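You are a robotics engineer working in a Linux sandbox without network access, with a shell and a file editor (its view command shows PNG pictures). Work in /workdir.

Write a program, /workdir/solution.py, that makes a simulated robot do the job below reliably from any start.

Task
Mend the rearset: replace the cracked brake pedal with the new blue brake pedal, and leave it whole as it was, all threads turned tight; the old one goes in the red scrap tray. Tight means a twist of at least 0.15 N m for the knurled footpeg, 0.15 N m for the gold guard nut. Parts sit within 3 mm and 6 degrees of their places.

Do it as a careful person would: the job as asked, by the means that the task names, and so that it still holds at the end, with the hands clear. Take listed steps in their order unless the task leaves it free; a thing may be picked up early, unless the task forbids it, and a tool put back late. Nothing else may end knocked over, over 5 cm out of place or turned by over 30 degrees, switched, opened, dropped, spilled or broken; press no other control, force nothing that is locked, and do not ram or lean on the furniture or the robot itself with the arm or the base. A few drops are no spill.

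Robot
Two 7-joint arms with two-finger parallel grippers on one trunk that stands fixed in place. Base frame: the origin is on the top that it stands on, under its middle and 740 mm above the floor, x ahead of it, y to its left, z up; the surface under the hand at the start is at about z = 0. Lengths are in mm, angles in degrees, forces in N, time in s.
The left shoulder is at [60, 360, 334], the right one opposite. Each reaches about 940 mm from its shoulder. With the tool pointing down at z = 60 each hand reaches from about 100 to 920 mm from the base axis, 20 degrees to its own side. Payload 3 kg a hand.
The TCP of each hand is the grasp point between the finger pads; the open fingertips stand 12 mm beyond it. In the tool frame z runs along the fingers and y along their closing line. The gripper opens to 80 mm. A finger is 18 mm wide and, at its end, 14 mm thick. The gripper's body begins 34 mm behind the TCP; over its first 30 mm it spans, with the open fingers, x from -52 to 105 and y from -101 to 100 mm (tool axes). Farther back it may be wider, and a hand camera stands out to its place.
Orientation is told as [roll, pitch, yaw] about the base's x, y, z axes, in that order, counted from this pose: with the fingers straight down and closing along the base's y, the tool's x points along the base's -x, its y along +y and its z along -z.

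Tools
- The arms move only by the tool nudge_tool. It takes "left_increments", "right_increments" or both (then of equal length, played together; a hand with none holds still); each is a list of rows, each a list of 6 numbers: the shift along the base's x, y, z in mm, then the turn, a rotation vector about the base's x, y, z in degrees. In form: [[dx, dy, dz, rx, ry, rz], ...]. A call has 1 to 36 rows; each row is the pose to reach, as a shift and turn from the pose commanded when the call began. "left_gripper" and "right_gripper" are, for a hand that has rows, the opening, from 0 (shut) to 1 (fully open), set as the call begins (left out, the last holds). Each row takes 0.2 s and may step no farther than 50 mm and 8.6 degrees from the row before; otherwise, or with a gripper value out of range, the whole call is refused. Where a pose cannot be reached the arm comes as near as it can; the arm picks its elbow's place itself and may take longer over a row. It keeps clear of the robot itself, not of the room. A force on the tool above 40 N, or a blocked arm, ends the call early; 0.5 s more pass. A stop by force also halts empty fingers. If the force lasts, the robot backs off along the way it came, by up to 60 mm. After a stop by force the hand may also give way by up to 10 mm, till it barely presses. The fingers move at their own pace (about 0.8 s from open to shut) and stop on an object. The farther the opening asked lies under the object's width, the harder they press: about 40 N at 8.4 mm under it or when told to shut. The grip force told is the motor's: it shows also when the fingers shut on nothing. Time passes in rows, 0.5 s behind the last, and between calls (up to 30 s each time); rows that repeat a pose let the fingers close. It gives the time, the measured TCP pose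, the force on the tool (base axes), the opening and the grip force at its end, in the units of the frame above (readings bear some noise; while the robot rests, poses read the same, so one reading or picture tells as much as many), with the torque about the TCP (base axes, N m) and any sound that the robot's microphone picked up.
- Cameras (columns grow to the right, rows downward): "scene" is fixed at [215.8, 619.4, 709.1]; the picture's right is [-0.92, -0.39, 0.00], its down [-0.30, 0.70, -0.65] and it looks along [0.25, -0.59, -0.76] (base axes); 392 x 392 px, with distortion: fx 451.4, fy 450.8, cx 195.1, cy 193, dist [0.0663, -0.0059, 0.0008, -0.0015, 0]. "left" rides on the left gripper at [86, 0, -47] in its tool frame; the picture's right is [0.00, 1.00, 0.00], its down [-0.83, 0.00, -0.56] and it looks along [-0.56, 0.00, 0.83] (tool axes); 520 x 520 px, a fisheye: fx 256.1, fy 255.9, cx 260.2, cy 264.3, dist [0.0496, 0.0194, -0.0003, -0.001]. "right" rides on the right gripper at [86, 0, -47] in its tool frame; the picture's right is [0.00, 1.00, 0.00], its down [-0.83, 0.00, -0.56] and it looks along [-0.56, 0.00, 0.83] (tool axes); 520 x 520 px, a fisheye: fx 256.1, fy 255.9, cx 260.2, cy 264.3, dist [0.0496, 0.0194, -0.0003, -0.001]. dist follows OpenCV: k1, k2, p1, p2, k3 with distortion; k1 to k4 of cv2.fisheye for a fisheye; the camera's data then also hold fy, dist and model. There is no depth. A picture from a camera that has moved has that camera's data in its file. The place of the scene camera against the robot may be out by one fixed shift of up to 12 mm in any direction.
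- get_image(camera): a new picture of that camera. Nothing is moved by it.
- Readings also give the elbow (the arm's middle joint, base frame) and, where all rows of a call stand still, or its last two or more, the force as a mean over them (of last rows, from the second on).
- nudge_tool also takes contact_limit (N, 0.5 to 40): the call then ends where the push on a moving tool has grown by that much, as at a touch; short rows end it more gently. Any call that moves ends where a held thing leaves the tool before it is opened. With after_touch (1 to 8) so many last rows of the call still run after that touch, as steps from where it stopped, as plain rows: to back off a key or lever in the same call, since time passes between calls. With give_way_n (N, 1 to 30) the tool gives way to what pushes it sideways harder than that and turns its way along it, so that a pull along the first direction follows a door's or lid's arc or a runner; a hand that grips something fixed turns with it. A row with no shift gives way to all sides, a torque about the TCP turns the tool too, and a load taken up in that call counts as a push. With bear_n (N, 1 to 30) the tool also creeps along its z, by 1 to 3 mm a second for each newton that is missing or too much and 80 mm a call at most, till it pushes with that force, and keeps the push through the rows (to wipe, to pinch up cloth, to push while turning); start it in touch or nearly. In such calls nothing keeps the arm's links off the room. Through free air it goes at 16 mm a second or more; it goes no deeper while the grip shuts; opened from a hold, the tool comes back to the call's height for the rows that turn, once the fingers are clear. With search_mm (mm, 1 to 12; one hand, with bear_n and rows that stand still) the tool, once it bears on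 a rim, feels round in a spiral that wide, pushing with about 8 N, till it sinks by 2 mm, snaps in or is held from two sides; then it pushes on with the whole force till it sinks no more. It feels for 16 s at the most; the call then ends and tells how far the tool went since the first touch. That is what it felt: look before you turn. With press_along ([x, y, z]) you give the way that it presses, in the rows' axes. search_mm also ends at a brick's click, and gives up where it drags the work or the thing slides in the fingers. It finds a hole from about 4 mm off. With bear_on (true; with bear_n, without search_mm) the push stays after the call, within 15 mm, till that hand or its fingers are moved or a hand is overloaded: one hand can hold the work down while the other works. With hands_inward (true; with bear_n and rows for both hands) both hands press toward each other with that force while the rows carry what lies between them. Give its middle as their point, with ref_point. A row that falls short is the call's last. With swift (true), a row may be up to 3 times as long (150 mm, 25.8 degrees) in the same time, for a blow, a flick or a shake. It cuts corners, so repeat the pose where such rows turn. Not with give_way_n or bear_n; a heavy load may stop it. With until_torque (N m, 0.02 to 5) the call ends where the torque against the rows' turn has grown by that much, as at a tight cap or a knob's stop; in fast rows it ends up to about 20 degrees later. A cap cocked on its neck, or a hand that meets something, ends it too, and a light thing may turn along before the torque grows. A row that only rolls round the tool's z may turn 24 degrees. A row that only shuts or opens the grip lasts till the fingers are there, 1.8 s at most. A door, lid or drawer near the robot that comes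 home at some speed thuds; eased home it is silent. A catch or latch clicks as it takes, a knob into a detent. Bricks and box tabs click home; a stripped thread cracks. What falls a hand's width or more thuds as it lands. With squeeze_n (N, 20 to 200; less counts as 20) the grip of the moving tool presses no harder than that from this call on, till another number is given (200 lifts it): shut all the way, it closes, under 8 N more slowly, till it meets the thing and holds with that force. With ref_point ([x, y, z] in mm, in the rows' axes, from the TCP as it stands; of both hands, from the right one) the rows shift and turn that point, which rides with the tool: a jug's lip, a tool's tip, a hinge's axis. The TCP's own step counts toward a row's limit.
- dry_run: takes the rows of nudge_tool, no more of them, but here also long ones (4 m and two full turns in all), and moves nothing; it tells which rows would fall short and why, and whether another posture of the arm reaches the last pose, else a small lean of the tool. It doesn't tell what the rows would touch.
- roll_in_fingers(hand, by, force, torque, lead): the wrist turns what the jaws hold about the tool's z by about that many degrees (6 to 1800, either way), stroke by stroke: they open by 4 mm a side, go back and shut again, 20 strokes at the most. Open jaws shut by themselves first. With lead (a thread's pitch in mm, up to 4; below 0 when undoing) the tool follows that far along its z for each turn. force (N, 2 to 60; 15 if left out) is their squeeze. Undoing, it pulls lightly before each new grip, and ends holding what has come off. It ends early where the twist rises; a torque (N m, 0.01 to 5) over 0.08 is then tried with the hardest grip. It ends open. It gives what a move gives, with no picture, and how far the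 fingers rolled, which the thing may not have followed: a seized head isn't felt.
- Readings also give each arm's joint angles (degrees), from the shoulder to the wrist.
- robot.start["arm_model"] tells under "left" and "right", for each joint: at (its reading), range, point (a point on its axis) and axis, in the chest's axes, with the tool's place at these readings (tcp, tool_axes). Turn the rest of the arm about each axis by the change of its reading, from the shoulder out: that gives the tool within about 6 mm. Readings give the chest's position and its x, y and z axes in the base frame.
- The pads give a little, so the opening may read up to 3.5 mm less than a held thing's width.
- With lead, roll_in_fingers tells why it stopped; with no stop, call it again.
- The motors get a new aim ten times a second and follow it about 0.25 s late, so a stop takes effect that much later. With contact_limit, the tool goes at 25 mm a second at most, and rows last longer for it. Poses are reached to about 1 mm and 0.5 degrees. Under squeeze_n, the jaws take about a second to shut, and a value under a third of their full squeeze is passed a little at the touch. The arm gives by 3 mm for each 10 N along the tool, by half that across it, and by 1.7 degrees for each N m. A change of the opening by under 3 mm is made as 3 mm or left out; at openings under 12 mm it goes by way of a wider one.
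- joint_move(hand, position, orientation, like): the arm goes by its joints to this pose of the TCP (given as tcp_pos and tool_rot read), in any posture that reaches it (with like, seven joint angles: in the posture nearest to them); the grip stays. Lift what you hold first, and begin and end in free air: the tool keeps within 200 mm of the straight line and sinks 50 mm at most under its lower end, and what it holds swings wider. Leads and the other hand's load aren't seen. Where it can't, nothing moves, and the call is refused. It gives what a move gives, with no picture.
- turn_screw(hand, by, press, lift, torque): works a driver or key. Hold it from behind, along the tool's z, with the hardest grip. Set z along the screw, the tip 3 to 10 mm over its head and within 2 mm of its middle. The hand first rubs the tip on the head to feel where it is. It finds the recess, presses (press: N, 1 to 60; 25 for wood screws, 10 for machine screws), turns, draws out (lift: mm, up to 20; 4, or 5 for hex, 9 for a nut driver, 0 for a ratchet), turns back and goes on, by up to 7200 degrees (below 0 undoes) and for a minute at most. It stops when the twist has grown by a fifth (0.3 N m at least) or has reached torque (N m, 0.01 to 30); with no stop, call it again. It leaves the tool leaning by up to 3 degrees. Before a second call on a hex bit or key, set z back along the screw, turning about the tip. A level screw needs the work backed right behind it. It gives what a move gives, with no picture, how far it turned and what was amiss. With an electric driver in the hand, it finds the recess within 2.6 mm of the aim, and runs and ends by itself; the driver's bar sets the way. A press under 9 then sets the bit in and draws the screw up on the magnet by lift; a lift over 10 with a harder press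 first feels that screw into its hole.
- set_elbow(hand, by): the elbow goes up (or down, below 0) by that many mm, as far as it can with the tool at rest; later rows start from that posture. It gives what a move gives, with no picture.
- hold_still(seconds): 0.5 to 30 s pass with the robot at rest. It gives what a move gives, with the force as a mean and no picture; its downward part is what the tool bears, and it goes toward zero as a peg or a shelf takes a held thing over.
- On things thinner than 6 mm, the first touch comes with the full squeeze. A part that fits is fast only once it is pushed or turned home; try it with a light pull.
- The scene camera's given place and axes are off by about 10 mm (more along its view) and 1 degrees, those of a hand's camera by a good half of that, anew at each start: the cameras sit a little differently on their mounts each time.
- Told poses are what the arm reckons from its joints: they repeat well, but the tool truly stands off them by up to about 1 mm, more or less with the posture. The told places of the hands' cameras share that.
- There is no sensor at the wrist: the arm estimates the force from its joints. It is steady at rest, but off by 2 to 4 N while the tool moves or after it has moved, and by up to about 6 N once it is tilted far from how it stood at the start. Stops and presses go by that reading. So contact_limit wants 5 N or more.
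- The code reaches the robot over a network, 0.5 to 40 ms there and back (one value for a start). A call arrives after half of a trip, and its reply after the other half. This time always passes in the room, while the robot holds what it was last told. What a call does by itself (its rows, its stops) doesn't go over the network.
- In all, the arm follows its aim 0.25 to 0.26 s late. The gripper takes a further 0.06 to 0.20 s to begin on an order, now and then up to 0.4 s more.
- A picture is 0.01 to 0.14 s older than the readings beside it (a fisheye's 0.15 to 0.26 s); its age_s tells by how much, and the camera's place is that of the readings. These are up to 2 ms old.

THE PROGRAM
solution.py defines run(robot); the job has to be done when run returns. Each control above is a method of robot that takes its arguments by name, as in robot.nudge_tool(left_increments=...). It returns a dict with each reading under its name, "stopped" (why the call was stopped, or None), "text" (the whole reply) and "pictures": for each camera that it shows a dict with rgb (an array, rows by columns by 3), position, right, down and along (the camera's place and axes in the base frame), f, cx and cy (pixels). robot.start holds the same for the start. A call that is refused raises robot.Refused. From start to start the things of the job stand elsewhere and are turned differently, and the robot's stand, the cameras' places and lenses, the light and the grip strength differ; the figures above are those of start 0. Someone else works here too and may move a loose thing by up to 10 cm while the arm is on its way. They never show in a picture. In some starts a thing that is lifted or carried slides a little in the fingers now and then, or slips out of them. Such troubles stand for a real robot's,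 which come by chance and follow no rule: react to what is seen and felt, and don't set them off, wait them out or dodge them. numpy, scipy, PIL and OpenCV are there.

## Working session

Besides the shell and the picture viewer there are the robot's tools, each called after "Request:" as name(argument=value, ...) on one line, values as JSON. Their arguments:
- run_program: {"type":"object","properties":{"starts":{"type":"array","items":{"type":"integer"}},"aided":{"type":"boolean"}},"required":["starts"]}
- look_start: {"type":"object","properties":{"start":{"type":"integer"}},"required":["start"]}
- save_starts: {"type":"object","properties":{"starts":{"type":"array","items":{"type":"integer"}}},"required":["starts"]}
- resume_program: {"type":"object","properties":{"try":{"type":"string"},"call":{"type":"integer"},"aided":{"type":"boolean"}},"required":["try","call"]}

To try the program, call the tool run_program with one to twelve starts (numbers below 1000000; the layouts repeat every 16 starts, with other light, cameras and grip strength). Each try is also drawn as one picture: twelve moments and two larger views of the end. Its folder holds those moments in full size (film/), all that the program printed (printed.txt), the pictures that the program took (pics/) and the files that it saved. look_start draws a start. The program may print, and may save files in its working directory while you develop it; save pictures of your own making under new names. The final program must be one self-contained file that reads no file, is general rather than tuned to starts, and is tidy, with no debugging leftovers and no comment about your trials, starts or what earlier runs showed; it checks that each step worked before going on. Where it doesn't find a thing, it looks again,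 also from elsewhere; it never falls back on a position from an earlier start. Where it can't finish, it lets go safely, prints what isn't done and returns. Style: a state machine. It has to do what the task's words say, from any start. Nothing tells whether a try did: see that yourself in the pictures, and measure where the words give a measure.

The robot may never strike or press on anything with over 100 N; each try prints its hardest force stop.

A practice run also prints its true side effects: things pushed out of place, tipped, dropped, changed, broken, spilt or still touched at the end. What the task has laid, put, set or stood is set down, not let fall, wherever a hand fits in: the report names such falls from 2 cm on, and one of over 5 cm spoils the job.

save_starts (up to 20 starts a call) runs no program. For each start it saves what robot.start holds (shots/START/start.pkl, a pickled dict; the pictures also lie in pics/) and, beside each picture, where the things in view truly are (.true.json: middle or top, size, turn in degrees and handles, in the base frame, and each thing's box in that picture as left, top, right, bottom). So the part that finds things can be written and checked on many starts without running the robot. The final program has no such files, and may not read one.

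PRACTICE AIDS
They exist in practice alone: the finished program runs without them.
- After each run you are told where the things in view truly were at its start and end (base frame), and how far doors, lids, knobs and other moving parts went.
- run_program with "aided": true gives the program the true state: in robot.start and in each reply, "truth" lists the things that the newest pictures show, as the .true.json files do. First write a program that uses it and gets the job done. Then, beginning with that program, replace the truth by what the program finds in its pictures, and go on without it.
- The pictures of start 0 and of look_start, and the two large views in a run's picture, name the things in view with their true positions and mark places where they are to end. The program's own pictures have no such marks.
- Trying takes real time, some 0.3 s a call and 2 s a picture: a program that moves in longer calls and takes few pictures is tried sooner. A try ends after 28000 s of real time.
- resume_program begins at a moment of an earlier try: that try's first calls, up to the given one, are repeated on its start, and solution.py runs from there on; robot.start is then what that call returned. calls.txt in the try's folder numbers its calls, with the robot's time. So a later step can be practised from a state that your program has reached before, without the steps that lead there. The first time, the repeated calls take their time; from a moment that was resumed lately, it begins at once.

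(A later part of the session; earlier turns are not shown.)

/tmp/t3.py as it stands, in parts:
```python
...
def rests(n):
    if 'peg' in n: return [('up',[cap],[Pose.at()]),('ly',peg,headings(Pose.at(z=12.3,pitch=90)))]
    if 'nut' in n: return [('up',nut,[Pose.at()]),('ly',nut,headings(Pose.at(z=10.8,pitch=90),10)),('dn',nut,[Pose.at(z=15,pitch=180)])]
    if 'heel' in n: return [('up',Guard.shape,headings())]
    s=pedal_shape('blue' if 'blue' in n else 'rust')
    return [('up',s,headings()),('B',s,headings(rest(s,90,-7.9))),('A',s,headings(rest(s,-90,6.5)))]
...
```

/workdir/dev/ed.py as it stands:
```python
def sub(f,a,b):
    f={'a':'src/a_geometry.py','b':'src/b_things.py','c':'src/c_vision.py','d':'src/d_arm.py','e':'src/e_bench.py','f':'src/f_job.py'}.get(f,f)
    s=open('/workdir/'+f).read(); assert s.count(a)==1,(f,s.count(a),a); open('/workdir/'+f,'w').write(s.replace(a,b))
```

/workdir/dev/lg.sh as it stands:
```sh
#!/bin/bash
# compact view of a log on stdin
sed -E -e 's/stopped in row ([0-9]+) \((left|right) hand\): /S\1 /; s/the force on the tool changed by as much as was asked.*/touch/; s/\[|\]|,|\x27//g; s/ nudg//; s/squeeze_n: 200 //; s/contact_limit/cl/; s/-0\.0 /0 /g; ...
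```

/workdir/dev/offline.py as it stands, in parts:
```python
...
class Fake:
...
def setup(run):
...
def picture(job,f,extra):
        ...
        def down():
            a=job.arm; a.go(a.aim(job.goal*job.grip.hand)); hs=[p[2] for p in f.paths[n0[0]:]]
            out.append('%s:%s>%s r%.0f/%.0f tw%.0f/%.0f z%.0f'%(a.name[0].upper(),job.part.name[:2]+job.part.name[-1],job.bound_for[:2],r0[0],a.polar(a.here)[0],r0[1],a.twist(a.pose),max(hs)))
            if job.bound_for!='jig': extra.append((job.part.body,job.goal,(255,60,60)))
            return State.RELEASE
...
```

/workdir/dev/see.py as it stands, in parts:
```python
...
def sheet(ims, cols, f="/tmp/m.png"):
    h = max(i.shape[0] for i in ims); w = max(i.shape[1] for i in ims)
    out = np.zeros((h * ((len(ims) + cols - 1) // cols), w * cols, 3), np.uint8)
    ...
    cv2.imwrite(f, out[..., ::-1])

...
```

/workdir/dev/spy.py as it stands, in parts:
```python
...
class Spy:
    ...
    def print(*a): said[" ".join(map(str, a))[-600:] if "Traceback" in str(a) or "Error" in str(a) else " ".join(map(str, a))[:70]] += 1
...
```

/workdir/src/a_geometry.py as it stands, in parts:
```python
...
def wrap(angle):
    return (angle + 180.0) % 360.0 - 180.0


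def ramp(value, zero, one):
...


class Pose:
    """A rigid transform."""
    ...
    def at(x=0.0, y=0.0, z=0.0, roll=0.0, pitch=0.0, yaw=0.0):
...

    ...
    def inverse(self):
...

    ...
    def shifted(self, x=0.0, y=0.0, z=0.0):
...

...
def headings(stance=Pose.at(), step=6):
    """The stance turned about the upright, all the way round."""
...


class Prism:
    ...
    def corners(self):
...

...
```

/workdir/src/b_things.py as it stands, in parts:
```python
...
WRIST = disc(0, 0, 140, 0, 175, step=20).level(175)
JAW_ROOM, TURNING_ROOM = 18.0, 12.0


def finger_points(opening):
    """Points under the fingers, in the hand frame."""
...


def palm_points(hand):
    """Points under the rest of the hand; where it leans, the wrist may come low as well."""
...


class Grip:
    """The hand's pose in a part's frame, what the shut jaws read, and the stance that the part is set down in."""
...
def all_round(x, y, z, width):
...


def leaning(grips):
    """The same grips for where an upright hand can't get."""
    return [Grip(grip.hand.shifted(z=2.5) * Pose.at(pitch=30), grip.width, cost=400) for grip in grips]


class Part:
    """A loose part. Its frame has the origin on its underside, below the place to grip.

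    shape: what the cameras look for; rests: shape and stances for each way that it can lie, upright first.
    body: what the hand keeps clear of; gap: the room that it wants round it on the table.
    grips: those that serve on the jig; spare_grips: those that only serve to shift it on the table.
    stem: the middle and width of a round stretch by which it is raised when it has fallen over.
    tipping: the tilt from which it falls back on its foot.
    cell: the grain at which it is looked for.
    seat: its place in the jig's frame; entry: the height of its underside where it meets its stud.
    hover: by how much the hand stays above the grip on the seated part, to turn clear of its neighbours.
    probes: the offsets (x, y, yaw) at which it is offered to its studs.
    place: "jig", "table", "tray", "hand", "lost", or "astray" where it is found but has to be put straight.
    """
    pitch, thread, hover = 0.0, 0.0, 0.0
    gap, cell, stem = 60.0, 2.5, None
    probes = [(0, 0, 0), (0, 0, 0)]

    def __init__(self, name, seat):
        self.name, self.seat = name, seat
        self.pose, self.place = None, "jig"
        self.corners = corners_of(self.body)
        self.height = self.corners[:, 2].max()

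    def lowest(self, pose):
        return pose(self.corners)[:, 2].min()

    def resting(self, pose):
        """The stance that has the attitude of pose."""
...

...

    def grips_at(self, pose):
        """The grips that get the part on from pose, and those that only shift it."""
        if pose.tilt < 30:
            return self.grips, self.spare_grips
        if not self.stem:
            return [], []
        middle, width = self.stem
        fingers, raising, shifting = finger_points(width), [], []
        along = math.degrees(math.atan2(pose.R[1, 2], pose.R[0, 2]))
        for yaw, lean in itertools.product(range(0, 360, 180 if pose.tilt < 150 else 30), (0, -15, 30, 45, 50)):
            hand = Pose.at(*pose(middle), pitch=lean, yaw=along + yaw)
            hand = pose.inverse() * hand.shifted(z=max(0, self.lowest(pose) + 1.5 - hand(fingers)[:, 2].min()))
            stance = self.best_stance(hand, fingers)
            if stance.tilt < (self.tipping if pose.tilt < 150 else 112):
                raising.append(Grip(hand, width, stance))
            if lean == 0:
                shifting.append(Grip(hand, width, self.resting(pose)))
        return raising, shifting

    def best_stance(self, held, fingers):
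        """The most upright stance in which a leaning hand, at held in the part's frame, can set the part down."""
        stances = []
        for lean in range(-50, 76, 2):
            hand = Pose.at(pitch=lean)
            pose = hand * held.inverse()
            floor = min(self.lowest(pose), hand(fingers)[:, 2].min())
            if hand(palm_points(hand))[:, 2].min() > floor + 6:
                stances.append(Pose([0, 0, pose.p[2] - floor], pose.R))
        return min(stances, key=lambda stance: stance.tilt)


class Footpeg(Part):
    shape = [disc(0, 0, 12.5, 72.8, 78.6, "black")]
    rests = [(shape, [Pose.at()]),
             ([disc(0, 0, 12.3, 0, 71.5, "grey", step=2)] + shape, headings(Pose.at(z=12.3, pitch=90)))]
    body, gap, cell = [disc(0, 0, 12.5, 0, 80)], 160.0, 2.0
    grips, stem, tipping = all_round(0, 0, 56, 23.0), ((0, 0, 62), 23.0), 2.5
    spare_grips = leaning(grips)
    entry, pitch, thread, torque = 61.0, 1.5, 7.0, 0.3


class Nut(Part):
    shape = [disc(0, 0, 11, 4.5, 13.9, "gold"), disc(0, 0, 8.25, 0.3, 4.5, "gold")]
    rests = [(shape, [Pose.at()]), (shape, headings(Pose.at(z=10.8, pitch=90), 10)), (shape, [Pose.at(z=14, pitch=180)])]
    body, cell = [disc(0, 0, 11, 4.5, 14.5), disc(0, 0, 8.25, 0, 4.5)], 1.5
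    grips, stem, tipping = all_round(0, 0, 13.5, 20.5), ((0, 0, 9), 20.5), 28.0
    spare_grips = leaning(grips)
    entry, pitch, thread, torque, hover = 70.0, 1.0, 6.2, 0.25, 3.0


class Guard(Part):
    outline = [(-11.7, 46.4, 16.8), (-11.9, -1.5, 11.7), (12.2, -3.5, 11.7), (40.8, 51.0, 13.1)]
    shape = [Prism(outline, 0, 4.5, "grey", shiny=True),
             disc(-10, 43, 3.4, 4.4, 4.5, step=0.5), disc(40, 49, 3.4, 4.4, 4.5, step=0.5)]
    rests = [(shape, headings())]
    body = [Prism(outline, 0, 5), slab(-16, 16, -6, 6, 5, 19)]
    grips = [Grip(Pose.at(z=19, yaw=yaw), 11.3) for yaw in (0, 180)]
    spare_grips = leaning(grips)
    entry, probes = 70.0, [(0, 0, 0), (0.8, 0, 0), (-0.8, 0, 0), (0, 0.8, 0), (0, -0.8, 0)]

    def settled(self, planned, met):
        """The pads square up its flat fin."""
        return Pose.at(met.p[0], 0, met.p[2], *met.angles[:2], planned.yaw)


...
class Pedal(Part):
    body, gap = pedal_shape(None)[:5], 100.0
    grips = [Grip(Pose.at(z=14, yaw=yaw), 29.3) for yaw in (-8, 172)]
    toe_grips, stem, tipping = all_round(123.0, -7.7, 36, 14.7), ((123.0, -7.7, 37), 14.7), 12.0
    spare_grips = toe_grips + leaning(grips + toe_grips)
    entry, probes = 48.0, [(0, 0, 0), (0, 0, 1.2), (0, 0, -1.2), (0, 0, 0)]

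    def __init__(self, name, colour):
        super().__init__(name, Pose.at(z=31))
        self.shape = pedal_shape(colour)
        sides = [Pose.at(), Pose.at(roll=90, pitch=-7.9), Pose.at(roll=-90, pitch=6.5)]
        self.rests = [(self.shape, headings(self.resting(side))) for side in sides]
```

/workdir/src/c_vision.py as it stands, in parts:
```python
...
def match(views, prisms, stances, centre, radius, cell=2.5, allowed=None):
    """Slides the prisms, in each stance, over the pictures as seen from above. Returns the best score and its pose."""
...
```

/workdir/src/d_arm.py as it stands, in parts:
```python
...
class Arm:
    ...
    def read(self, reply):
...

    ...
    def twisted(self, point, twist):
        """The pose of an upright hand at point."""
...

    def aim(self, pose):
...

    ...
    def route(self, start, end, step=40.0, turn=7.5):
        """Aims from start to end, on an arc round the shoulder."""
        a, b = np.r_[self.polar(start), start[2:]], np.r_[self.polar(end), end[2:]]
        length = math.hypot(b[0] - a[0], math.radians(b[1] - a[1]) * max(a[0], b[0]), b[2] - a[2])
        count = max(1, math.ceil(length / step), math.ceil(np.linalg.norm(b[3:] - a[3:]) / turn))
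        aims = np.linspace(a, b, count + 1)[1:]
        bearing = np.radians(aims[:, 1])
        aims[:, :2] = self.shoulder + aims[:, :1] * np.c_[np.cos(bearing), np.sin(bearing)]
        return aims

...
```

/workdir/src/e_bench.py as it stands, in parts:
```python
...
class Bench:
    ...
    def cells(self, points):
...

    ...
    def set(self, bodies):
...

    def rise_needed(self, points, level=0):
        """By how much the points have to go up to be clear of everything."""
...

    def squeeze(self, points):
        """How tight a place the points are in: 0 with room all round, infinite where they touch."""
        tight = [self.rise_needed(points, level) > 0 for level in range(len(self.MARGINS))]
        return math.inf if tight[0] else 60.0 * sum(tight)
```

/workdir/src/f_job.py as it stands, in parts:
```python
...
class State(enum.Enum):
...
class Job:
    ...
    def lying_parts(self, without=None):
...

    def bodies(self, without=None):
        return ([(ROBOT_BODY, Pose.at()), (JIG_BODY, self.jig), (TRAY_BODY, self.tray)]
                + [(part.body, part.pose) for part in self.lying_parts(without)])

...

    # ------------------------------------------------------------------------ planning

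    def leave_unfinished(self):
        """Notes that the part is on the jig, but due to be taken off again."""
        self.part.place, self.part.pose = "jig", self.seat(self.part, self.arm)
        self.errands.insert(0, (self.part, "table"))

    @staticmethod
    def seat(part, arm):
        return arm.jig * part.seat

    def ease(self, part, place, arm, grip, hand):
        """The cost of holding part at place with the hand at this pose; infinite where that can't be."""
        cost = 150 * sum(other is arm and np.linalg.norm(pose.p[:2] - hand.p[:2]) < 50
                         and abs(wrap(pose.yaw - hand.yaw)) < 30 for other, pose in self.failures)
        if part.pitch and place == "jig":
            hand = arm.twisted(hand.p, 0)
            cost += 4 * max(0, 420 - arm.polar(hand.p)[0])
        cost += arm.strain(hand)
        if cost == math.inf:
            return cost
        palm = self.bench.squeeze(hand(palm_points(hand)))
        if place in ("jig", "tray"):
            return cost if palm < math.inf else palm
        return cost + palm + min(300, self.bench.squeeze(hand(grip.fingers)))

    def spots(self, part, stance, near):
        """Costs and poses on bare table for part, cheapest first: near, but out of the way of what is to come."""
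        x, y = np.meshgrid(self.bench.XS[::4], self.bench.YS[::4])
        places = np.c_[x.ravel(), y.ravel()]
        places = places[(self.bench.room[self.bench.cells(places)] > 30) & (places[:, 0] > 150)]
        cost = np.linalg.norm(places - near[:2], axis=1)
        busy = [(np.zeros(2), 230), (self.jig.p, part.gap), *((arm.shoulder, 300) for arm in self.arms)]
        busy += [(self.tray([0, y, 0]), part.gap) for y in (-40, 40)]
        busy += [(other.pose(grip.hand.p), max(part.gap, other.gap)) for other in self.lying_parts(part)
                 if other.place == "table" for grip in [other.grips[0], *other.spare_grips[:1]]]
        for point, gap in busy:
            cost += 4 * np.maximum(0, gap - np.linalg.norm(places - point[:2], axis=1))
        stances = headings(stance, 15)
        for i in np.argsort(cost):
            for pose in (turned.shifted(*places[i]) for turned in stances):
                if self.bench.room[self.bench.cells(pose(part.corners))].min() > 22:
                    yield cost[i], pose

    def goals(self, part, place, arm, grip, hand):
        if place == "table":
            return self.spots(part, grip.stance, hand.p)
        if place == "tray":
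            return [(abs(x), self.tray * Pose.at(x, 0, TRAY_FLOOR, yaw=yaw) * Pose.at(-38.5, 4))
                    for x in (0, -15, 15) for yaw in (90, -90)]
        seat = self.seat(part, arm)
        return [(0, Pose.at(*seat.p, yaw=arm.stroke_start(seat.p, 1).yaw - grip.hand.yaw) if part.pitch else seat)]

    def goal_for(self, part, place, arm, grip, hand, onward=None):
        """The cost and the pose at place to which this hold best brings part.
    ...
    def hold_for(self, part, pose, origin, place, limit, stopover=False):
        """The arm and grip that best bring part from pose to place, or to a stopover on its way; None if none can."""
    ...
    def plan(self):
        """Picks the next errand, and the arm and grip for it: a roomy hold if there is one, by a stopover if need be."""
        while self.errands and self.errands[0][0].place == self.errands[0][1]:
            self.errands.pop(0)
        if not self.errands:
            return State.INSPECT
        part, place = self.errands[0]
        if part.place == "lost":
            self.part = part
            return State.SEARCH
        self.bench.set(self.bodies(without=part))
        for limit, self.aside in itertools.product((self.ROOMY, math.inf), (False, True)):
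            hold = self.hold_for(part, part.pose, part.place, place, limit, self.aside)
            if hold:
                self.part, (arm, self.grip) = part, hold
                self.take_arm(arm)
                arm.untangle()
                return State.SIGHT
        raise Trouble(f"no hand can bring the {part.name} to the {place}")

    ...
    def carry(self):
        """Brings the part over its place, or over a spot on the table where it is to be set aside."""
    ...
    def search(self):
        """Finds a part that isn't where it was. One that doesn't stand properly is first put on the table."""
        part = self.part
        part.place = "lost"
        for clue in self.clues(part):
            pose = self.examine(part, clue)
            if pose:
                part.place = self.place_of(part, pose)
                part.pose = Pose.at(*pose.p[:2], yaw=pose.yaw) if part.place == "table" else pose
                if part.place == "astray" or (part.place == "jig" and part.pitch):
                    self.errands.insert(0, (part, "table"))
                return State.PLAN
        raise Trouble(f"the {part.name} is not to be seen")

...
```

View /tmp/m.png

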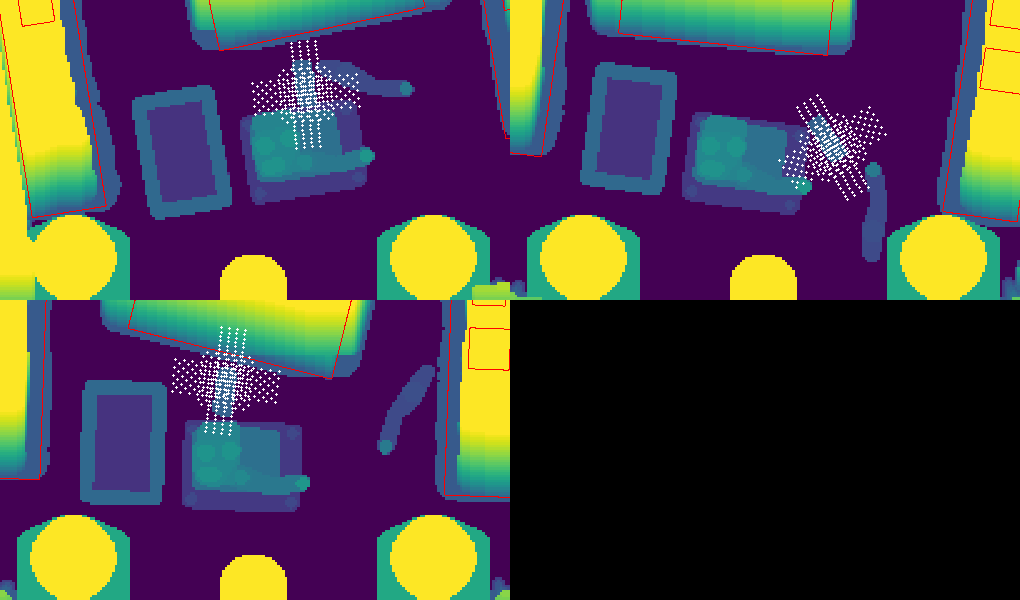

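View /workdir/runs/021_start3/film.png

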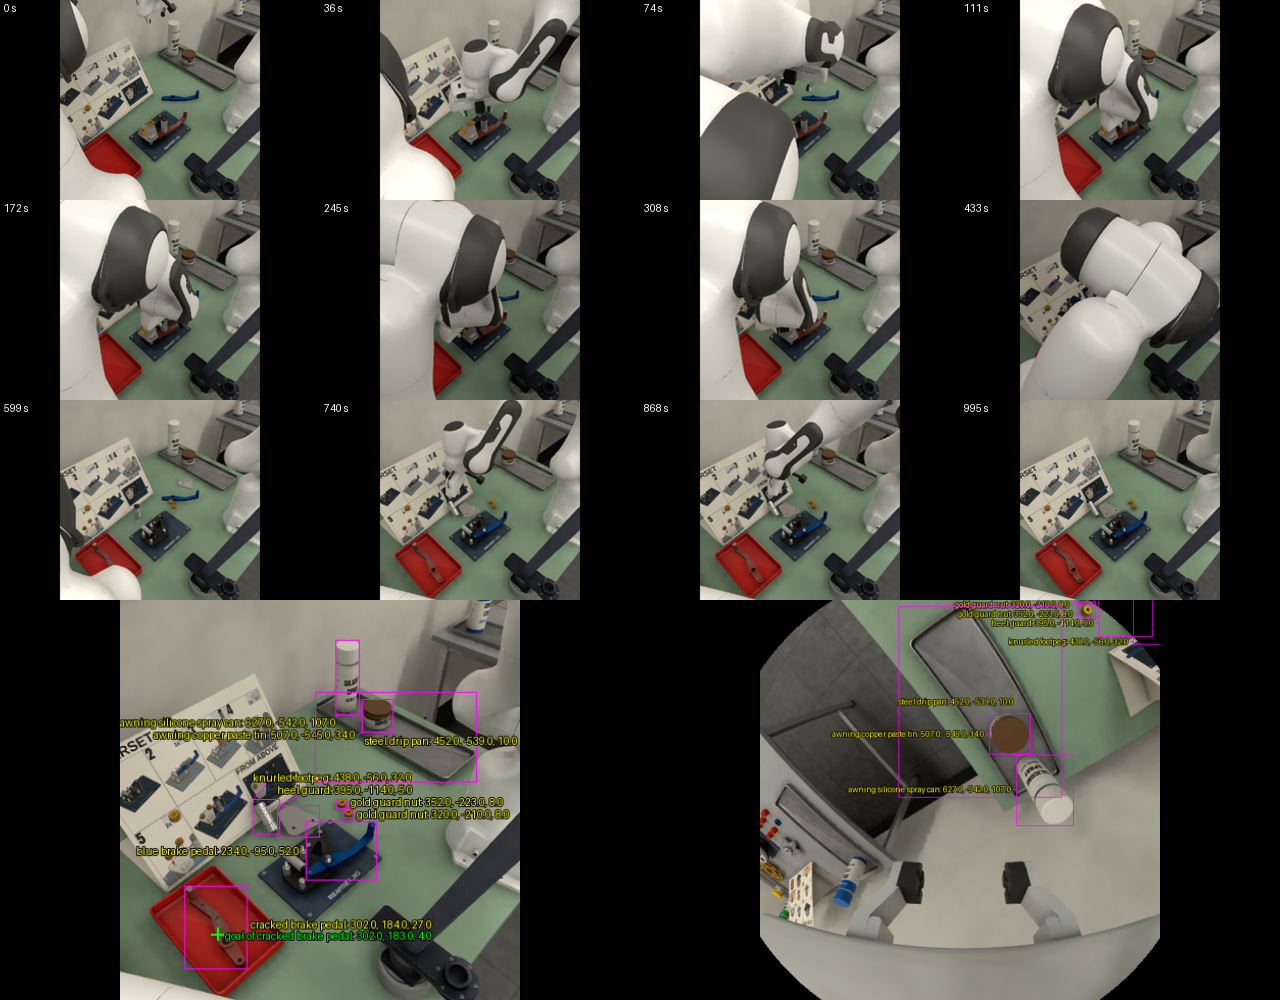

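```bash
cd /workdir && n=$(grep -n "TROUBLE the fingers met" runs/021_start6/log.txt | head -1 | cut -d: -f1); sed -n "$((n-18)),$((n+3))p" runs/021_start6/log.txt | dev/lg.sh 170; grep -A3 "^VERIFY guard nut 2\|^SEARCH guard nut 2" runs/021_start6/log.txt | head -0;  grep "T nut 35[0-9]" <(dev/lg.sh < runs/021_start6/log.txt) | cut -c1-40 | uniq -c | head; grep -B3 "TROUBLE the left arm can't" runs/021_start3/log.txt | dev/lg.sh 300
```

```text
RELEASE heel guard t=696
 368 697 R 1x0 0 0 0 0 0 {gripper: 0.37} -> 228.1 41.6 73.3 -0.2 -0.1 98.2 F -1.1 1.6 0.6 op 29.1 j 18 20 43 147 -38 22 -4 
 369 699 R 4x0 0 45 0 0 0 -> 228.9 41.3 118 -0.2 -0.1 98.2 F -1.8 1.2 1 op 29.1 j 7 11 57 149 -22 26 -15 
 T heel 255 33 64 -82 tilt 0 54 73 inhand -12. -24.5 -54.1 179.8
PLAN heel guard t=699
 = right guard nut 2 table pose 354.94 -48.91 0 0 0 19.05 grip 0 0 13.5 0 0 105 goal 228.7 41.21 54 0 0 -81.85 jig cpu 0
SIGHT guard nut 2 t=699
 370 700 R 5x100.8 -52.9 0 -0.2 0.2 25.8 -> 329.4 -11.3 118.7 0 0.2 123.9 F -1.4 0.5 0 op 29.1 j -10 13 58 148 -25 27 -54 
 371 701 R 2x0.3 -0.3 -36.7 0.2 0.1 0.1 -> 329.7 -11.6 81.6 -0.4 -0.2 123.9 F -0.6 0.1 1.2 op 29.1 j 0 20 46 146 -37 24 -45 
 373 PIC right
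 = right guard nut 2 table pose 354.89 -48.76 0 0 0 19.05 grip 0 0 13.5 0 0 105 goal 228.7 41.21 54 0 0 -81.85 jig cpu 0.1
 T nut 400 -110 8 173 tilt 0 0 15 inhand -121.3 -2.8 -73.2 49.1
 T nut 355 -49 8 -70 tilt 0 0 15 inhand -45.6 0.5 -73.4 166.1
GRASP guard nut 2 t=702
 374 703 R 1x0 0 0 0 0 0 {gripper: 0.48} -> 329.7 -11.4 81.6 -0.4 -0.2 123.9 F -0.6 0.1 1.2 op 38.2 j 0 20 46 146 -37 24 -45 
 375 704 R 3x25.2 -37.4 0.1 -0.4 0.2 0.1 -> 354.5 -49 81.7 0.3 -0.1 124 F -1.3 0.9 0.8 op 38.2 j -7 18 47 148 -35 23 -52 
 376 705 R 2x0.4 0.2 -28.2 0.1 -0.3 0 -> 355.5 -48.9 53.9 -0.1 0.2 124.5 F -0.6 0.8 0.4 op 38.2 j 0 23 39 147 -44 21 -46 
 377 707 R 9x-0.6 0.1 -32.4 0.1 0.2 -0.5 {cl: 9} -> 354.6 -48.3 42.2 0 0.1 124.2 F -0.7 0.6 1.1 op 38.2 j 2 25 36 146 -47 20 -43 S5 touch
TROUBLE the fingers met something above the guard nut 2
 T nut 400 -110 8 173 tilt 0 0 15 inhand -76.5 -2.9 -34.3 48.8
 T nut 355 -49 8 -70 tilt 0 0 15 inhand -0.7 0.1 -34.2 165.8
RECOVER guard nut 2 t=707
     75  T nut 355 -49 8 -70 tilt 0 0 15 inhand 
 311 613 L 1x0 0 0 0 0 0 {gripper: 0.41} -> 316.8 -357.1 180 -0.1 -0.1 -120.9 F 1.2 -1.5 1.6 op 32.5 j 37 66 62 64 -56 78 -30 
 312 615 L 2x-32.8 13.4 0 0 -0.1 -5.8 -> 284.1 -342.8 180.3 0.1 0.1 -126.7 F 0.7 -0.4 2.2 op 32.5 j 29 80 85 72 -79 88 -26 
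 313 615 L 4x-0.1 -0.9 -104.3 0 0.1 0 -> 284 -342.9 180.3 0 0.2 -126.7 F 0.6 -0.5 2.2 op 32.5 j 29 80 85 72 -79 88 -26 {left hand out of reach approached as fa: row 1 (row 1: the arm would meet the other arm; short by 35 mm and 0 degrees)}
TROUBLE the left arm cant reach its aim
--
GRASP blue pedal t=618
 318 620 L 5x0.6 -0.1 0 -0.1 0 30 -> 284.4 -343.2 179.6 0 -0.2 -96.9 F 1.1 -1.7 -0.9 op 32.5 j 29 79 84 72 -78 87 4 
 319 620 L 4x0.1 0.1 -103.6 0.2 0 0.2 -> 284.4 -343.2 179.7 0 -0.2 -97 F 1.2 -1.7 -0.9 op 32.5 j 29 79 84 72 -78 87 4 {left hand out of reach approached as fa: row 1 (row 1: the arm would meet the other arm; short by 35 mm and 0 degrees)}
TROUBLE the left arm cant reach its aim
--
GRASP blue pedal t=623
 324 625 L 5x-0.2 0.5 0 0.2 0 29.8 -> 284.1 -343 180.2 -0.1 -0.2 -66.6 F 1.9 -0.1 2 op 32.5 j 29 79 84 73 -78 88 34 
 325 625 L 4x0.1 0.3 -104.2 0.2 0 -0.1 -> 284.1 -343 180.2 -0.1 -0.2 -66.7 F 1.9 -0.1 2 op 32.5 j 29 80 84 73 -78 88 34 {left hand out of reach approached as fa: row 1 (row 1: the arm would meet the other arm; short by 35 mm and 0 degrees)}
TROUBLE the left arm cant reach its aim
```

```bash
cd /workdir && for d in runs/014_*; do awk '/^DROP/{n=$2 $3} /^RESULT/{print n, $0}' $d/log.txt; done | python3 -c "
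import sys,re,collections
D=collections.defaultdict(list)
for l in sys.stdin:
    m=re.match(r'(\S+) RESULT (.*) h (\d+) (.*)',l); t=eval(m[4]); t=t and t[1]
    D[m[1]].append('%s:%s'%(m[3],t and (t if not isinstance(t,dict) else (t['tilt'],t['centre'][2]))))
for k,v in D.items(): print(k,' '.join(v).replace('.0','')[:900])
"; for r in 013_start9 014_start26 016_start5 020_start34 021_start3; do grep -A2 "held thing left" runs/$r/log.txt | grep -v "TROUBLE\|RECOV" | head -3| dev/lg.sh 110; done
```

```text
bluepedal 64:(0, 23) 78:(0, 23) 78:(0, 23) 65:(0, 23) 79:None 78:(90, 16) 74:(0, 23) 82:(0, 23) 78:(0, 23) 78:(0, 23) 66:(0, 23) 58:(0, 23) 80:(0, 23) 88:(0, 23) 62:(0, 23) 56:(0, 23) 80:(0, 23) 89:(0, 23) 73:(0, 23) 78:(0, 23) 56:(0, 23) 84:(0, 23) 80:(0, 23) 78:(0, 23) 87:(0, 23)
footpeg 78:(0, 40) 82:(90, 12) 78:(0, 40) 78:(0, 40) 65:(0, 40) 54:(0, 40) 78:(90, 12) 86:(90, 12) 86:(0, 40) 78:(0, 40) 89:(0, 40) 47:(0, 40) 78:(0, 40) 74:(90, 12) 78:(90, 12) 79:(90, 12) 78:(0, 40) 88:(0, 40) 78:(0, 40) 78:(0, 40) 49:(0, 40) 78:(0, 40) 87:(0, 40) 88:(0, 40)
guardnut 78:(90, 10) 52:(0, 8) 76:(0, 8) 78:(0, 8) 69:None 78:None 79:(0, 8) 74:(0, 8) 78:(0, 8) 87:(0, 8) 69:(0, 8) 78:(0, 8) 84:(0, 8) 54:(0, 8) 78:(0, 8) 87:(0, 8) 77:(0, 8) 58:(0, 8) 64:(0, 8) 78:(0, 8) 78:(0, 8) 84:(90, 10) 80:(0, 8) 88:(0, 8) 78:(0, 8) 78:(0, 8) 45:(0, 8) 89:(0, 8) 78:(0, 8) 78:(0, 8) 72:(0, 8) 78:(0, 8) 78:(0, 8) 54:(0, 8) 51:(0, 8) 53:(0, 8) 71:None 56:(180, 8) 78:(0, 8) 84:(0, 8) 79:(0, 8) 83:(0, 8) 79:(0, 8) 55:(0, 8) 77:(180, 8) 79:(0, 8) 78:(0, 8) 78:(180, 8) 78:(0, 8) 78:None
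heelguard 79:None 78:None 88:(0, 10) 78:(0, 10) 64:(0, 10) 49:(0, 10) 84:(0, 10) 62:(0, 10) 68:(0, 10) 72:(0, 10) 79:(0, 10) 79:(0, 10) 87:None 86:(0, 10) 55:(0, 10) 60:(0, 10) 70:(0, 10) 89:None
crackedpedal 77:None 79:(7, 34) 51:(0, 23) 78:(0, 23) 78:(0, 23) 86:(0, 23) 78:(0, 23) 73:(0, 23) 78:(0, 23) 78:(0, 23) 77:None 78:(0, 23) 86:(0, 23) 78:(7, 33) 87:None
 107 430 L 15x72.8 58.9 -0.1 0 -0.2 -105.1 -> 440 49.6 96.8 0.1 0.1 157.1 F -3.6 -1.3 0.8 op 0 j 36 16 3 139 -
 T nut 448 -76 12 103 tilt 14 1 22 inhand -56.1 112.4 -85.1 -54.1
 T nut 232 -120 66 -102 tilt 0 59 74 inhand 125.7 237.1 -31. 100.9
 190 530 R 19x73.5 18.6 -0.1 0 0.3 -135.1 -> 382.1 177.3 97.6 -0.2 -0.4 94.4 F -1.3 2.4 -1.1 op 0 j 35 35 25 1
 791 2440 R 23x-83.6 191.4 -0.3 0 0 164.6 -> 329.5 -27.5 136.3 0 0.2 150.9 F 0.8 -1.5 -0.2 op 0 j 5 2 46 151 -
 T nut 360 -91 8 98 tilt 0 0 15 inhand -57.1 40.7 -128.5 -52.9
 T nut 340 -46 11 28 tilt 0 4 19 inhand -17.7 11.1 -125.4 -122.9
 305 608 L 23x-62.9 286.5 0.5 0 0 161.7 -> 313.5 -259.9 95.9 0.3 0.3 149.3 F 1.7 -1.9 0.7 op 0 j 40 44 32 98 -
 T blue 286 -260 23 146 tilt 0 0 46 inhand 24. 13.7 -72.8 -3.3
 252 500 L 10x157.3 -317.8 -0.7 0 0 1.1 -> 358.5 -226.2 100.2 -0.1 0.5 -90.2 F -1.3 -2 -0.7 op 0 j 92 42 -33 1
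 T heel 358 -195 22 -68 tilt 10 3 41 inhand -30.5 -0.5 -78.5 22.2
```

```bash
cd /workdir && cp -r src /tmp/src_020 && python3 - <<'E'
exec(open('dev/ed.py').read())
s=open('src/b_things.py').read()
a=s.index('    def grips_at(self, pose):'); b=s.index('class Footpeg(Part):')
s=s[:a]+'''    def grips_at(self, pose):
        """The grips that get the part on from pose, and those that only shift it."""
        raising, shifting = [], []
        for pinch, lean, back in itertools.product(self.pinches, LEANS, (0, 6)):
            x, y, z = (pose * pinch.hand).R[:, 1]
            roll, yaw = math.degrees(math.atan2(z, math.hypot(x, y))), math.degrees(math.atan2(-x, y))
            if abs(roll) > 32 or (abs(lean) > 30 and pose.tilt < 30):
                continue
            hand = Pose.at(*pose(pinch.hand.p), roll=roll, yaw=yaw) * Pose.at(pitch=lean)
            hand = pose.inverse() * hand.shifted(z=max(back, self.lowest(pose) + 1.5 - hand(pinch.fingers)[:, 2].min()))
            ahead, _, up = hand.inverse()(self.corners).T
            if up[np.abs(ahead + 25) < 85].max() > 32 or np.linalg.norm(hand.p - pinch.hand.p) > 9:
                continue
            stance, cost = self.best_stance(hand, finger_points(pinch.width)), 8 * abs(roll) + 25 * back
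            if stance.tilt < (self.tipping if pose.tilt < 150 else 112):
                raising.append(Grip(hand, pinch.width, stance, cost + 8 * abs(lean) * (pose.tilt < 30)))
            else:
                shifting.append(Grip(hand, pinch.width, self.resting(pose), cost + 8 * abs(lean)))
        return (self.grips, raising) if pose.tilt < 30 else (raising, shifting)

    def best_stance(self, held, fingers):
        """The most upright stance in which a leaning hand, at held in the part's frame, can set the part down."""
        upright = math.degrees(math.atan2(-held.R[2, 0], held.R[2, 2]))
        for lean in np.linspace(np.clip(upright, -50, 50), 0, 26):
            hand = Pose.at(pitch=lean)
            pose = hand * held.inverse()
            floor = min(self.lowest(pose), hand(fingers)[:, 2].min())
            if hand(palm_points(hand))[:, 2].min() > floor + 6:
                break
        return Pose([0, 0, pose.p[2] - floor], pose.R)


'''+s[b:]
a=s.index('def leaning(grips):'); b=s.index('class Part:')
s=s[:a]+s[b:]
open('src/b_things.py','w').write(s)
sub('b','JAW_ROOM, TURNING_ROOM = 18.0, 12.0\n','JAW_ROOM, TURNING_ROOM = 18.0, 12.0\nLEANS = (0, -15, 15, -30, 30, 42, 50)\n')
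sub('b','''    grips: those that serve on the jig; spare_grips: those that only serve to shift it on the table.
    stem: the middle and width of a round stretch by which it is raised when it has fallen over.
''','''    grips: those that serve on the jig; pinches: where else it can be held, to shift it or to stand it up.
''')
sub('b','gap, cell, stem = 60.0, 2.5, None','gap, cell, tipping = 60.0, 2.5, 12.0')
sub('b','''    grips, stem, tipping = all_round(0, 0, 56, 23.0), ((0, 0, 62), 23.0), 2.5
    spare_grips = leaning(grips)
''','''    grips, tipping = all_round(0, 0, 56, 23.0), 2.5
    pinches = [pinch for z in (66, 52, 36, 20) for pinch in all_round(0, 0, z, 23.0)]
''')
sub('b','''    grips, stem, tipping = all_round(0, 0, 13.5, 20.5), ((0, 0, 9), 20.5), 28.0
    spare_grips = leaning(grips)
''','''    grips, pinches, tipping = all_round(0, 0, 13.5, 20.5), all_round(0, 0, 11, 20.5), 28.0
''')
sub('b','''    spare_grips = leaning(grips)
    entry, probes = 70.0''','''    pinches = [Grip(grip.hand.shifted(z=2), grip.width) for grip in grips]
    entry, probes = 70.0''')
sub('b','''    toe_grips, stem, tipping = all_round(123.0, -7.7, 36, 14.7), ((123.0, -7.7, 37), 14.7), 12.0
    spare_grips = toe_grips + leaning(grips + toe_grips)
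''','''    pinches = grips + all_round(123.0, -7.7, 36, 14.7)
''')
sub('e','''        """How tight a place the points are in: 0 with room all round, infinite where they touch."""
        tight = [self.rise_needed(points, level) > 0 for level in range(len(self.MARGINS))]
        return math.inf if tight[0] else 60.0 * sum(tight)
''','''        """How tight a place the points are in: 0 with room all round, much more where they may touch."""
        rises = [self.rise_needed(points, level) for level in range(len(self.MARGINS))]
        return 300 + 20 * rises[0] if rises[0] > 0 else 60 * sum(rise > 0 for rise in rises)
''')
sub('f','''        cost = 150 * sum(other is arm and np.linalg.norm(pose.p[:2] - hand.p[:2]) < 50
                         and abs(wrap(pose.yaw - hand.yaw)) < 30 for other, pose in self.failures)
''','''        cost = sum(300 * ramp(np.linalg.norm(pose.R - hand.R), 1, 0) for other, pose in self.failures
                   if other is arm and np.linalg.norm(pose.p[:2] - hand.p[:2]) < 50)
''')
sub('f','''        if cost == math.inf:
            return cost
        palm = self.bench.squeeze(hand(palm_points(hand)))
        if place in ("jig", "tray"):
            return cost if palm < math.inf else palm
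        return cost + palm + min(300, self.bench.squeeze(hand(grip.fingers)))
''','''        palm = hand(palm_points(hand))
        if cost == math.inf or self.bench.rise_needed(palm) > 0:
            return math.inf
        if place in ("jig", "tray"):
            return cost
        return cost + self.bench.squeeze(palm) + self.bench.squeeze(hand(grip.fingers))
''')
sub('f','''        busy += [(other.pose(grip.hand.p), max(part.gap, other.gap)) for other in self.lying_parts(part)
                 if other.place == "table" for grip in [other.grips[0], *other.spare_grips[:1]]]
''','''        busy += [(other.pose(point), max(part.gap, other.gap)) for other in self.lying_parts(part)
                 if other.place in ("table", "astray") for point in {(*pinch.hand.p[:2], 0) for pinch in other.pinches}]
''')
sub('f','itertools.product((self.ROOMY, math.inf), (False, True))','itertools.product((self.ROOMY, 2 * self.ROOMY, math.inf), (False, True))')
E
cat > dev/mc.py <<'E'
"""Monte Carlo: a part lies somewhere near the jig; can the planner get it on?"""
__name__='x'
exec(open('/workdir/dev/offline.py').read())
import warnings,collections; warnings.simplefilter('ignore')
kind=sys.argv[1]; N=int(sys.argv[2]); rng=np.random.default_rng(1)
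RUNS=['019_start%d'%s for s in (32,33,34,35,37,38,39,41,43,44,45,46)]+['017_start%d'%s for s in (4,8,26,15)]
res=collections.Counter(); ims=[]; T=[]
for run in RUNS:
    f,job=setup(run); home={p:(p.pose,p.place) for p in job.parts}; err=list(job.errands)
    for k in range(N):
        for p,(a,b) in home.items(): p.pose,p.place=a,b
        part={'peg':job.footpeg,'nut':job.nuts[1],'nutside':job.nuts[1],'nutdown':job.nuts[1],'guard':job.parts[3],'pedal':job.new,'pedalside':job.new,'pegup':job.footpeg}[kind]
        for p in job.parts[:4]:
            if p is part: break
            job.errands=[(p,'table')]; job.plan(); hand=p.pose*job.grip.hand
            p.pose=job.goal_for(p,'table',job.arm,job.grip,job.arm.twisted(hand.p,30) if p.pitch else hand)[1]; p.place='table'
        if part is job.new: job.old.place='lost'
        job.bench.set(job.bodies(without=part))
        st=part.rests[{'peg':1,'nutside':1,'nutdown':2,'pedalside':1+k%2}.get(kind,0)][1][0]
        while True:
            pose=(Pose.at(yaw=rng.uniform(0,360))*st); c=pose(part.corners.mean(0)); w=job.jig([0,60,0])+rng.normal(0,110,3)
            pose=pose.shifted(*(w-c)[:2])
            if job.bench.heights[job.bench.cells(np.vstack([pose(part.corners),w]))].max()==0: break
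        part.pose=pose; part.place='table' if pose.tilt<1 else 'astray'; want='jig' if pose.tilt<1 else 'table'; out=[]; extra=[(part.body,pose,(255,0,0))]; t0=time.time(); f.paths=[]
        for step in range(5):
            job.errands=[(part,want)]
            try: job.plan()
            except Trouble: out.append('X'); break
            p=job.part; hand=p.pose*job.grip.hand; bad=job.bench.rise_needed(hand(job.grip.fingers))>0
            p.place='hand'; job.arm.here=job.arm.aim(hand.shifted(z=12)); f.h[job.arm.name]=job.arm.here.copy(); job.arm.opening=f.op[job.arm.name]=job.grip.width
            try: job.carry()
            except Trouble as e: out.append('C:%s'%str(e)[:20]); break
            out.append(('o' if p is not part else 's' if job.aside else 'r')+'!'*int(bad))
            p.pose=job.goal; p.place='table'; extra.append((p.body,p.pose,(255,255,0)))
            if p is part and (job.bound_for=='jig' or (want=='table' and job.goal.tilt<part.tipping)): break
            if job.goal.tilt>p.tipping: p.place='astray'
        res[' '.join(out)]+=1; T.append(time.time()-t0)
        if out[-1][0] in 'XC' and len(ims)<9: part.place='astray'; ims.append(picture(job,f,extra)[60:260,80:420])
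print(kind,dict(res.most_common()),'cpu mean %.1f max %.1f'%(np.mean(T),max(T)))
if ims: sheet(ims,3,'/tmp/mc_%s.png'%kind)
E
(timeout 550 python3 dev/mc.py peg 3 &  timeout 550 python3 dev/mc.py nut 4; wait)
```

```text
nut {'X': 27, 'r': 16, 'r!': 8, 's r': 8, 's! r': 4, 'C:there is no clear wa': 1} cpu mean 0.8 max 6.0Traceback (most recent call last):
  File "/workdir/dev/mc.py", line 31, in <module>
    try: job.carry()
         ~~~~~~~~~^^
  File "<string>", line 1251, in carry
  File "<string>", line 909, in travel
  File "<string>", line 674, in go
  File "<string>", line 660, in play_freely
  File "<string>", line 656, in play
  File "<string>", line 18, in nudge_tool
AssertionError
```

```bash
cd /workdir && python3 - <<'E'
exec(open('dev/ed.py').read())
sub('d','math.ceil(np.linalg.norm(b[3:] - a[3:]) / turn))','math.ceil(np.abs(b[3:] - a[3:]).sum() / turn))')
E
timeout 550 python3 dev/mc.py peg 3
```

```text
(no output)
```

View /tmp/mc_nut.png

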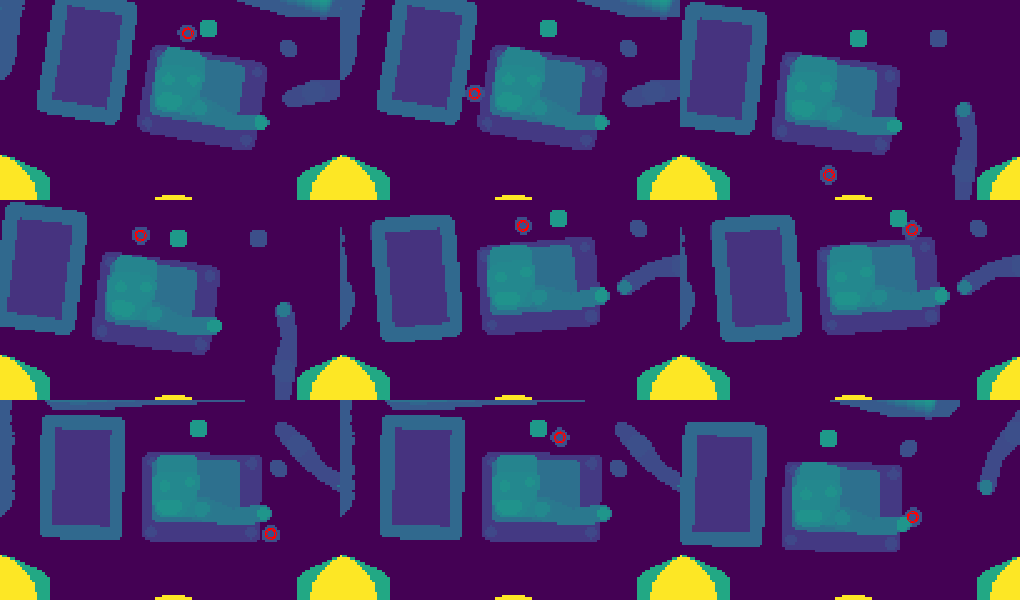

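```bash
cd /workdir && python3 - <<'E'
exec(open('dev/ed.py').read())
s=open('src/f_job.py').read()
a=s.index('    def spots(self'); b=s.index('    def goals(self')
s=s[:a]+'''    def spots(self, part, stance, near):
        """Costs and poses on bare table for part, cheapest first: near, but out of the way of what is to come."""
        x, y = np.meshgrid(self.bench.XS[::4], self.bench.YS[::4])
        places = np.c_[x.ravel(), y.ravel()]
        places = places[(self.bench.room[self.bench.cells(places)] > 30) & (places[:, 0] > 150)]
        cost = np.linalg.norm(places - near[:2], axis=1)
        if stance.tilt > 30:
            cost += 10 * np.maximum(0, 120 - self.bench.room[self.bench.cells(places)])
        busy = [(np.zeros(2), 230), (self.jig([-20, 30, 0]), part.gap + 20), *((arm.shoulder, 300) for arm in self.arms)]
        busy += [(self.tray([0, y, 0]), part.gap) for y in (-40, 40)]
        busy += [(point, max(part.gap, other.gap)) for other in self.loose_parts(part) for point in other.handles()]
        for point, gap in busy:
            cost += 4 * np.maximum(0, gap - np.linalg.norm(places - point[:2], axis=1))
        stances = headings(stance.shifted(*-stance(part.grips[0].hand.p)[:2]), 15)
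        for i in np.argsort(cost):
            for pose in (turned.shifted(*places[i]) for turned in stances):
                if self.bench.room[self.bench.cells(pose(part.corners))].min() > 22:
                    yield cost[i], pose

'''+s[b:]
open('src/f_job.py','w').write(s)
sub('f','''    def bodies(self, without=None):''','''    def loose_parts(self, without):
        return [part for part in self.lying_parts(without) if part.place in ("table", "astray")]

    def bodies(self, without=None):''')
sub('f','''        for limit, self.aside in itertools.product((self.ROOMY, 2 * self.ROOMY, math.inf), (False, True)):
            hold = self.hold_for(part, part.pose, part.place, place, limit, self.aside)
''','''        crowding = [other for other in self.loose_parts(part) if other.place == "table" and other.crowds(part)]
        for limit, self.aside in itertools.product((self.ROOMY, 2 * self.ROOMY, math.inf), (False, True)):
            if crowding and limit == math.inf:
                return self.put_straight(crowding[0])
            hold = self.hold_for(part, part.pose, part.place, place, limit, self.aside)
''')
sub('f','''    @staticmethod
    def seat(part, arm):''','''    def put_straight(self, part):
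        """Makes it the next errand to stand part on free table."""
        part.place = "astray" if part.place == "table" else part.place
        if self.errands[:1] != [(part, "table")]:
            self.errands.insert(0, (part, "table"))
        return State.PLAN

    @staticmethod
    def seat(part, arm):''')
sub('f','''        self.errands.insert(0, (self.part, "table"))

''','''        self.put_straight(self.part)

''')
sub('f','''                if part.place == "astray" or (part.place == "jig" and part.pitch):
                    self.errands.insert(0, (part, "table"))
                return State.PLAN
''','''                amiss = part.place == "astray" or (part.place == "jig" and part.pitch)
                return self.put_straight(part) if amiss else State.PLAN
''')
sub('b','''    def lowest(self, pose):''','''    def handles(self):
        """The places where the part, as it lies, can be held."""
        return self.pose(np.unique([pinch.hand.p * [1, 1, 0] for pinch in self.pinches], axis=0))

    def crowds(self, other):
        apart = self.pose(self.corners)[:, None, :2] - other.pose(other.corners)[:, :2]
        return np.linalg.norm(apart, axis=2).min() < 0.6 * self.gap

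    def lowest(self, pose):''')
sub('b','''        """The grips that get the part on from pose, and those that only shift it."""
        raising, shifting = [], []
        for pinch, lean, back in itertools.product(self.pinches, LEANS, (0, 6)):''','''        """The grips that get the part on from pose, and those that only shift it."""
        attitude = tuple(pose.R[2].round(2))
        if attitude not in self.known_grips:
            self.known_grips[attitude] = self.pinch_grips(pose)
        raising, shifting = self.known_grips[attitude]
        return (self.grips, raising) if pose.tilt < 30 else (raising, shifting)

    def pinch_grips(self, pose):
        """All ways to pinch the part at pose: those by which it can be stood up, and the others."""
        raising, shifting = [], []
        for pinch, lean, back in itertools.product(self.pinches, LEANS, (0, 7)):''')
sub('b','''        self.pose, self.place = None, "jig"
''','''        self.pose, self.place, self.known_grips = None, "jig", {}
''')
sub('b','''    grips = [Grip(Pose.at(z=19, yaw=yaw), 11.3) for yaw in (0, 180)]
    pinches = [Grip(grip.hand.shifted(z=2), grip.width) for grip in grips]
''','''    grips = pinches = [Grip(Pose.at(z=19, yaw=yaw), 11.3) for yaw in (0, 180)]
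''')
sub('dev/mc.py','''            try: job.plan()
''','''            try:
                while job.plan() is State.PLAN: pass
''')
sub('dev/mc.py','''        res[' '.join(out)]+=1;''','''        if len(sys.argv)>3: print(run,out,round(time.time()-t0,1),flush=True)
        res[' '.join(out)]+=1;''')
E
(timeout 300 python3 dev/mc.py peg 2 v &  timeout 300 python3 dev/mc.py nut 4; wait)
```

```text
019_start32 ['r'] 0.2
019_start32 ['X'] 0.0
019_start33 ['X'] 0.1
019_start33 ['X'] 0.0
019_start34 ['s', 'r'] 0.4
019_start34 ['o', 's', 'r'] 0.8
019_start35 ['X'] 0.1
019_start35 ['o!', 'o', 'o', 'o', 'o'] 1.1
019_start37 ['s', 'r'] 0.4
019_start37 ['X'] 0.0
019_start38 ['s!', 'r'] 0.6
019_start38 ['X'] 0.0
019_start39 ['s', 'r'] 0.4
019_start39 ['o', 'X'] 0.2
019_start41 ['s', 'r'] 0.7
019_start41 ['X'] 0.0
019_start43 ['o', 'X'] 0.2
019_start43 ['s', 'r'] 0.9
019_start44 ['X'] 0.1
019_start44 ['X'] 0.0
019_start45 ['s', 'r'] 1.1
019_start45 ['o', 's!', 'r'] 2.1
019_start46 ['s!', 'r'] 0.4
019_start46 ['X'] 0.0
017_start4 ['o', 's!', 'r'] 0.9
017_start4 ['o', 'X'] 0.1
017_start8 ['r'] 0.1
017_start8 ['s', 'r'] 0.5
017_start26 ['s!', 'r'] 0.5
017_start26 ['s', 'r'] 0.4
017_start15 ['X'] 0.2
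017_start15 ['s', 'r'] 0.2
peg {'X': 11, 's r': 9, 's! r': 3, 'o X': 3, 'r': 2, 'o s! r': 2, 'o s r': 1, 'o! o o o o': 1} cpu mean 0.4 max 2.1
nut {'X': 22, 'r': 16, 'o o o o o': 7, 'o r': 7, 'o X': 5, 'o r!': 2, 'r!': 2, 'r! r': 2, 'C:there is no clear wa': 1} cpu mean 0.1 max 0.5
```

```bash
cd /workdir && python3 - <<'E'
exec(open('dev/ed.py').read())
sub('b','''cost + 8 * abs(lean)))
        return (self.grips, raising) if pose.tilt < 30 else (raising, shifting)
''','''cost + 8 * abs(lean)))
        return raising, shifting
''')
sub('dev/mc.py',"if out[-1][0] in 'XC' and len(ims)<9:","if out[-1][0] in 'XCo' and len(ims)<12:")
E
(timeout 300 python3 dev/mc.py peg 2 &  timeout 300 python3 dev/mc.py nut 4; wait)
```

```text
peg {'X': 10, 's r': 9, 'o X': 4, 's! r': 3, 'r': 2, 'o s! r': 2, 'o s r': 1, 'o o s! r': 1} cpu mean 0.5 max 2.3
nut {'r': 16, 'X': 14, 's r': 10, 'o r': 6, 'o o o o o': 4, 's! r': 3, 'o r!': 2, 'r!': 2, 'o X': 2, 'o s! r': 2, 'o s r': 1, 'r! r': 1, 'C:there is no clear wa': 1} cpu mean 0.3 max 1.5
```

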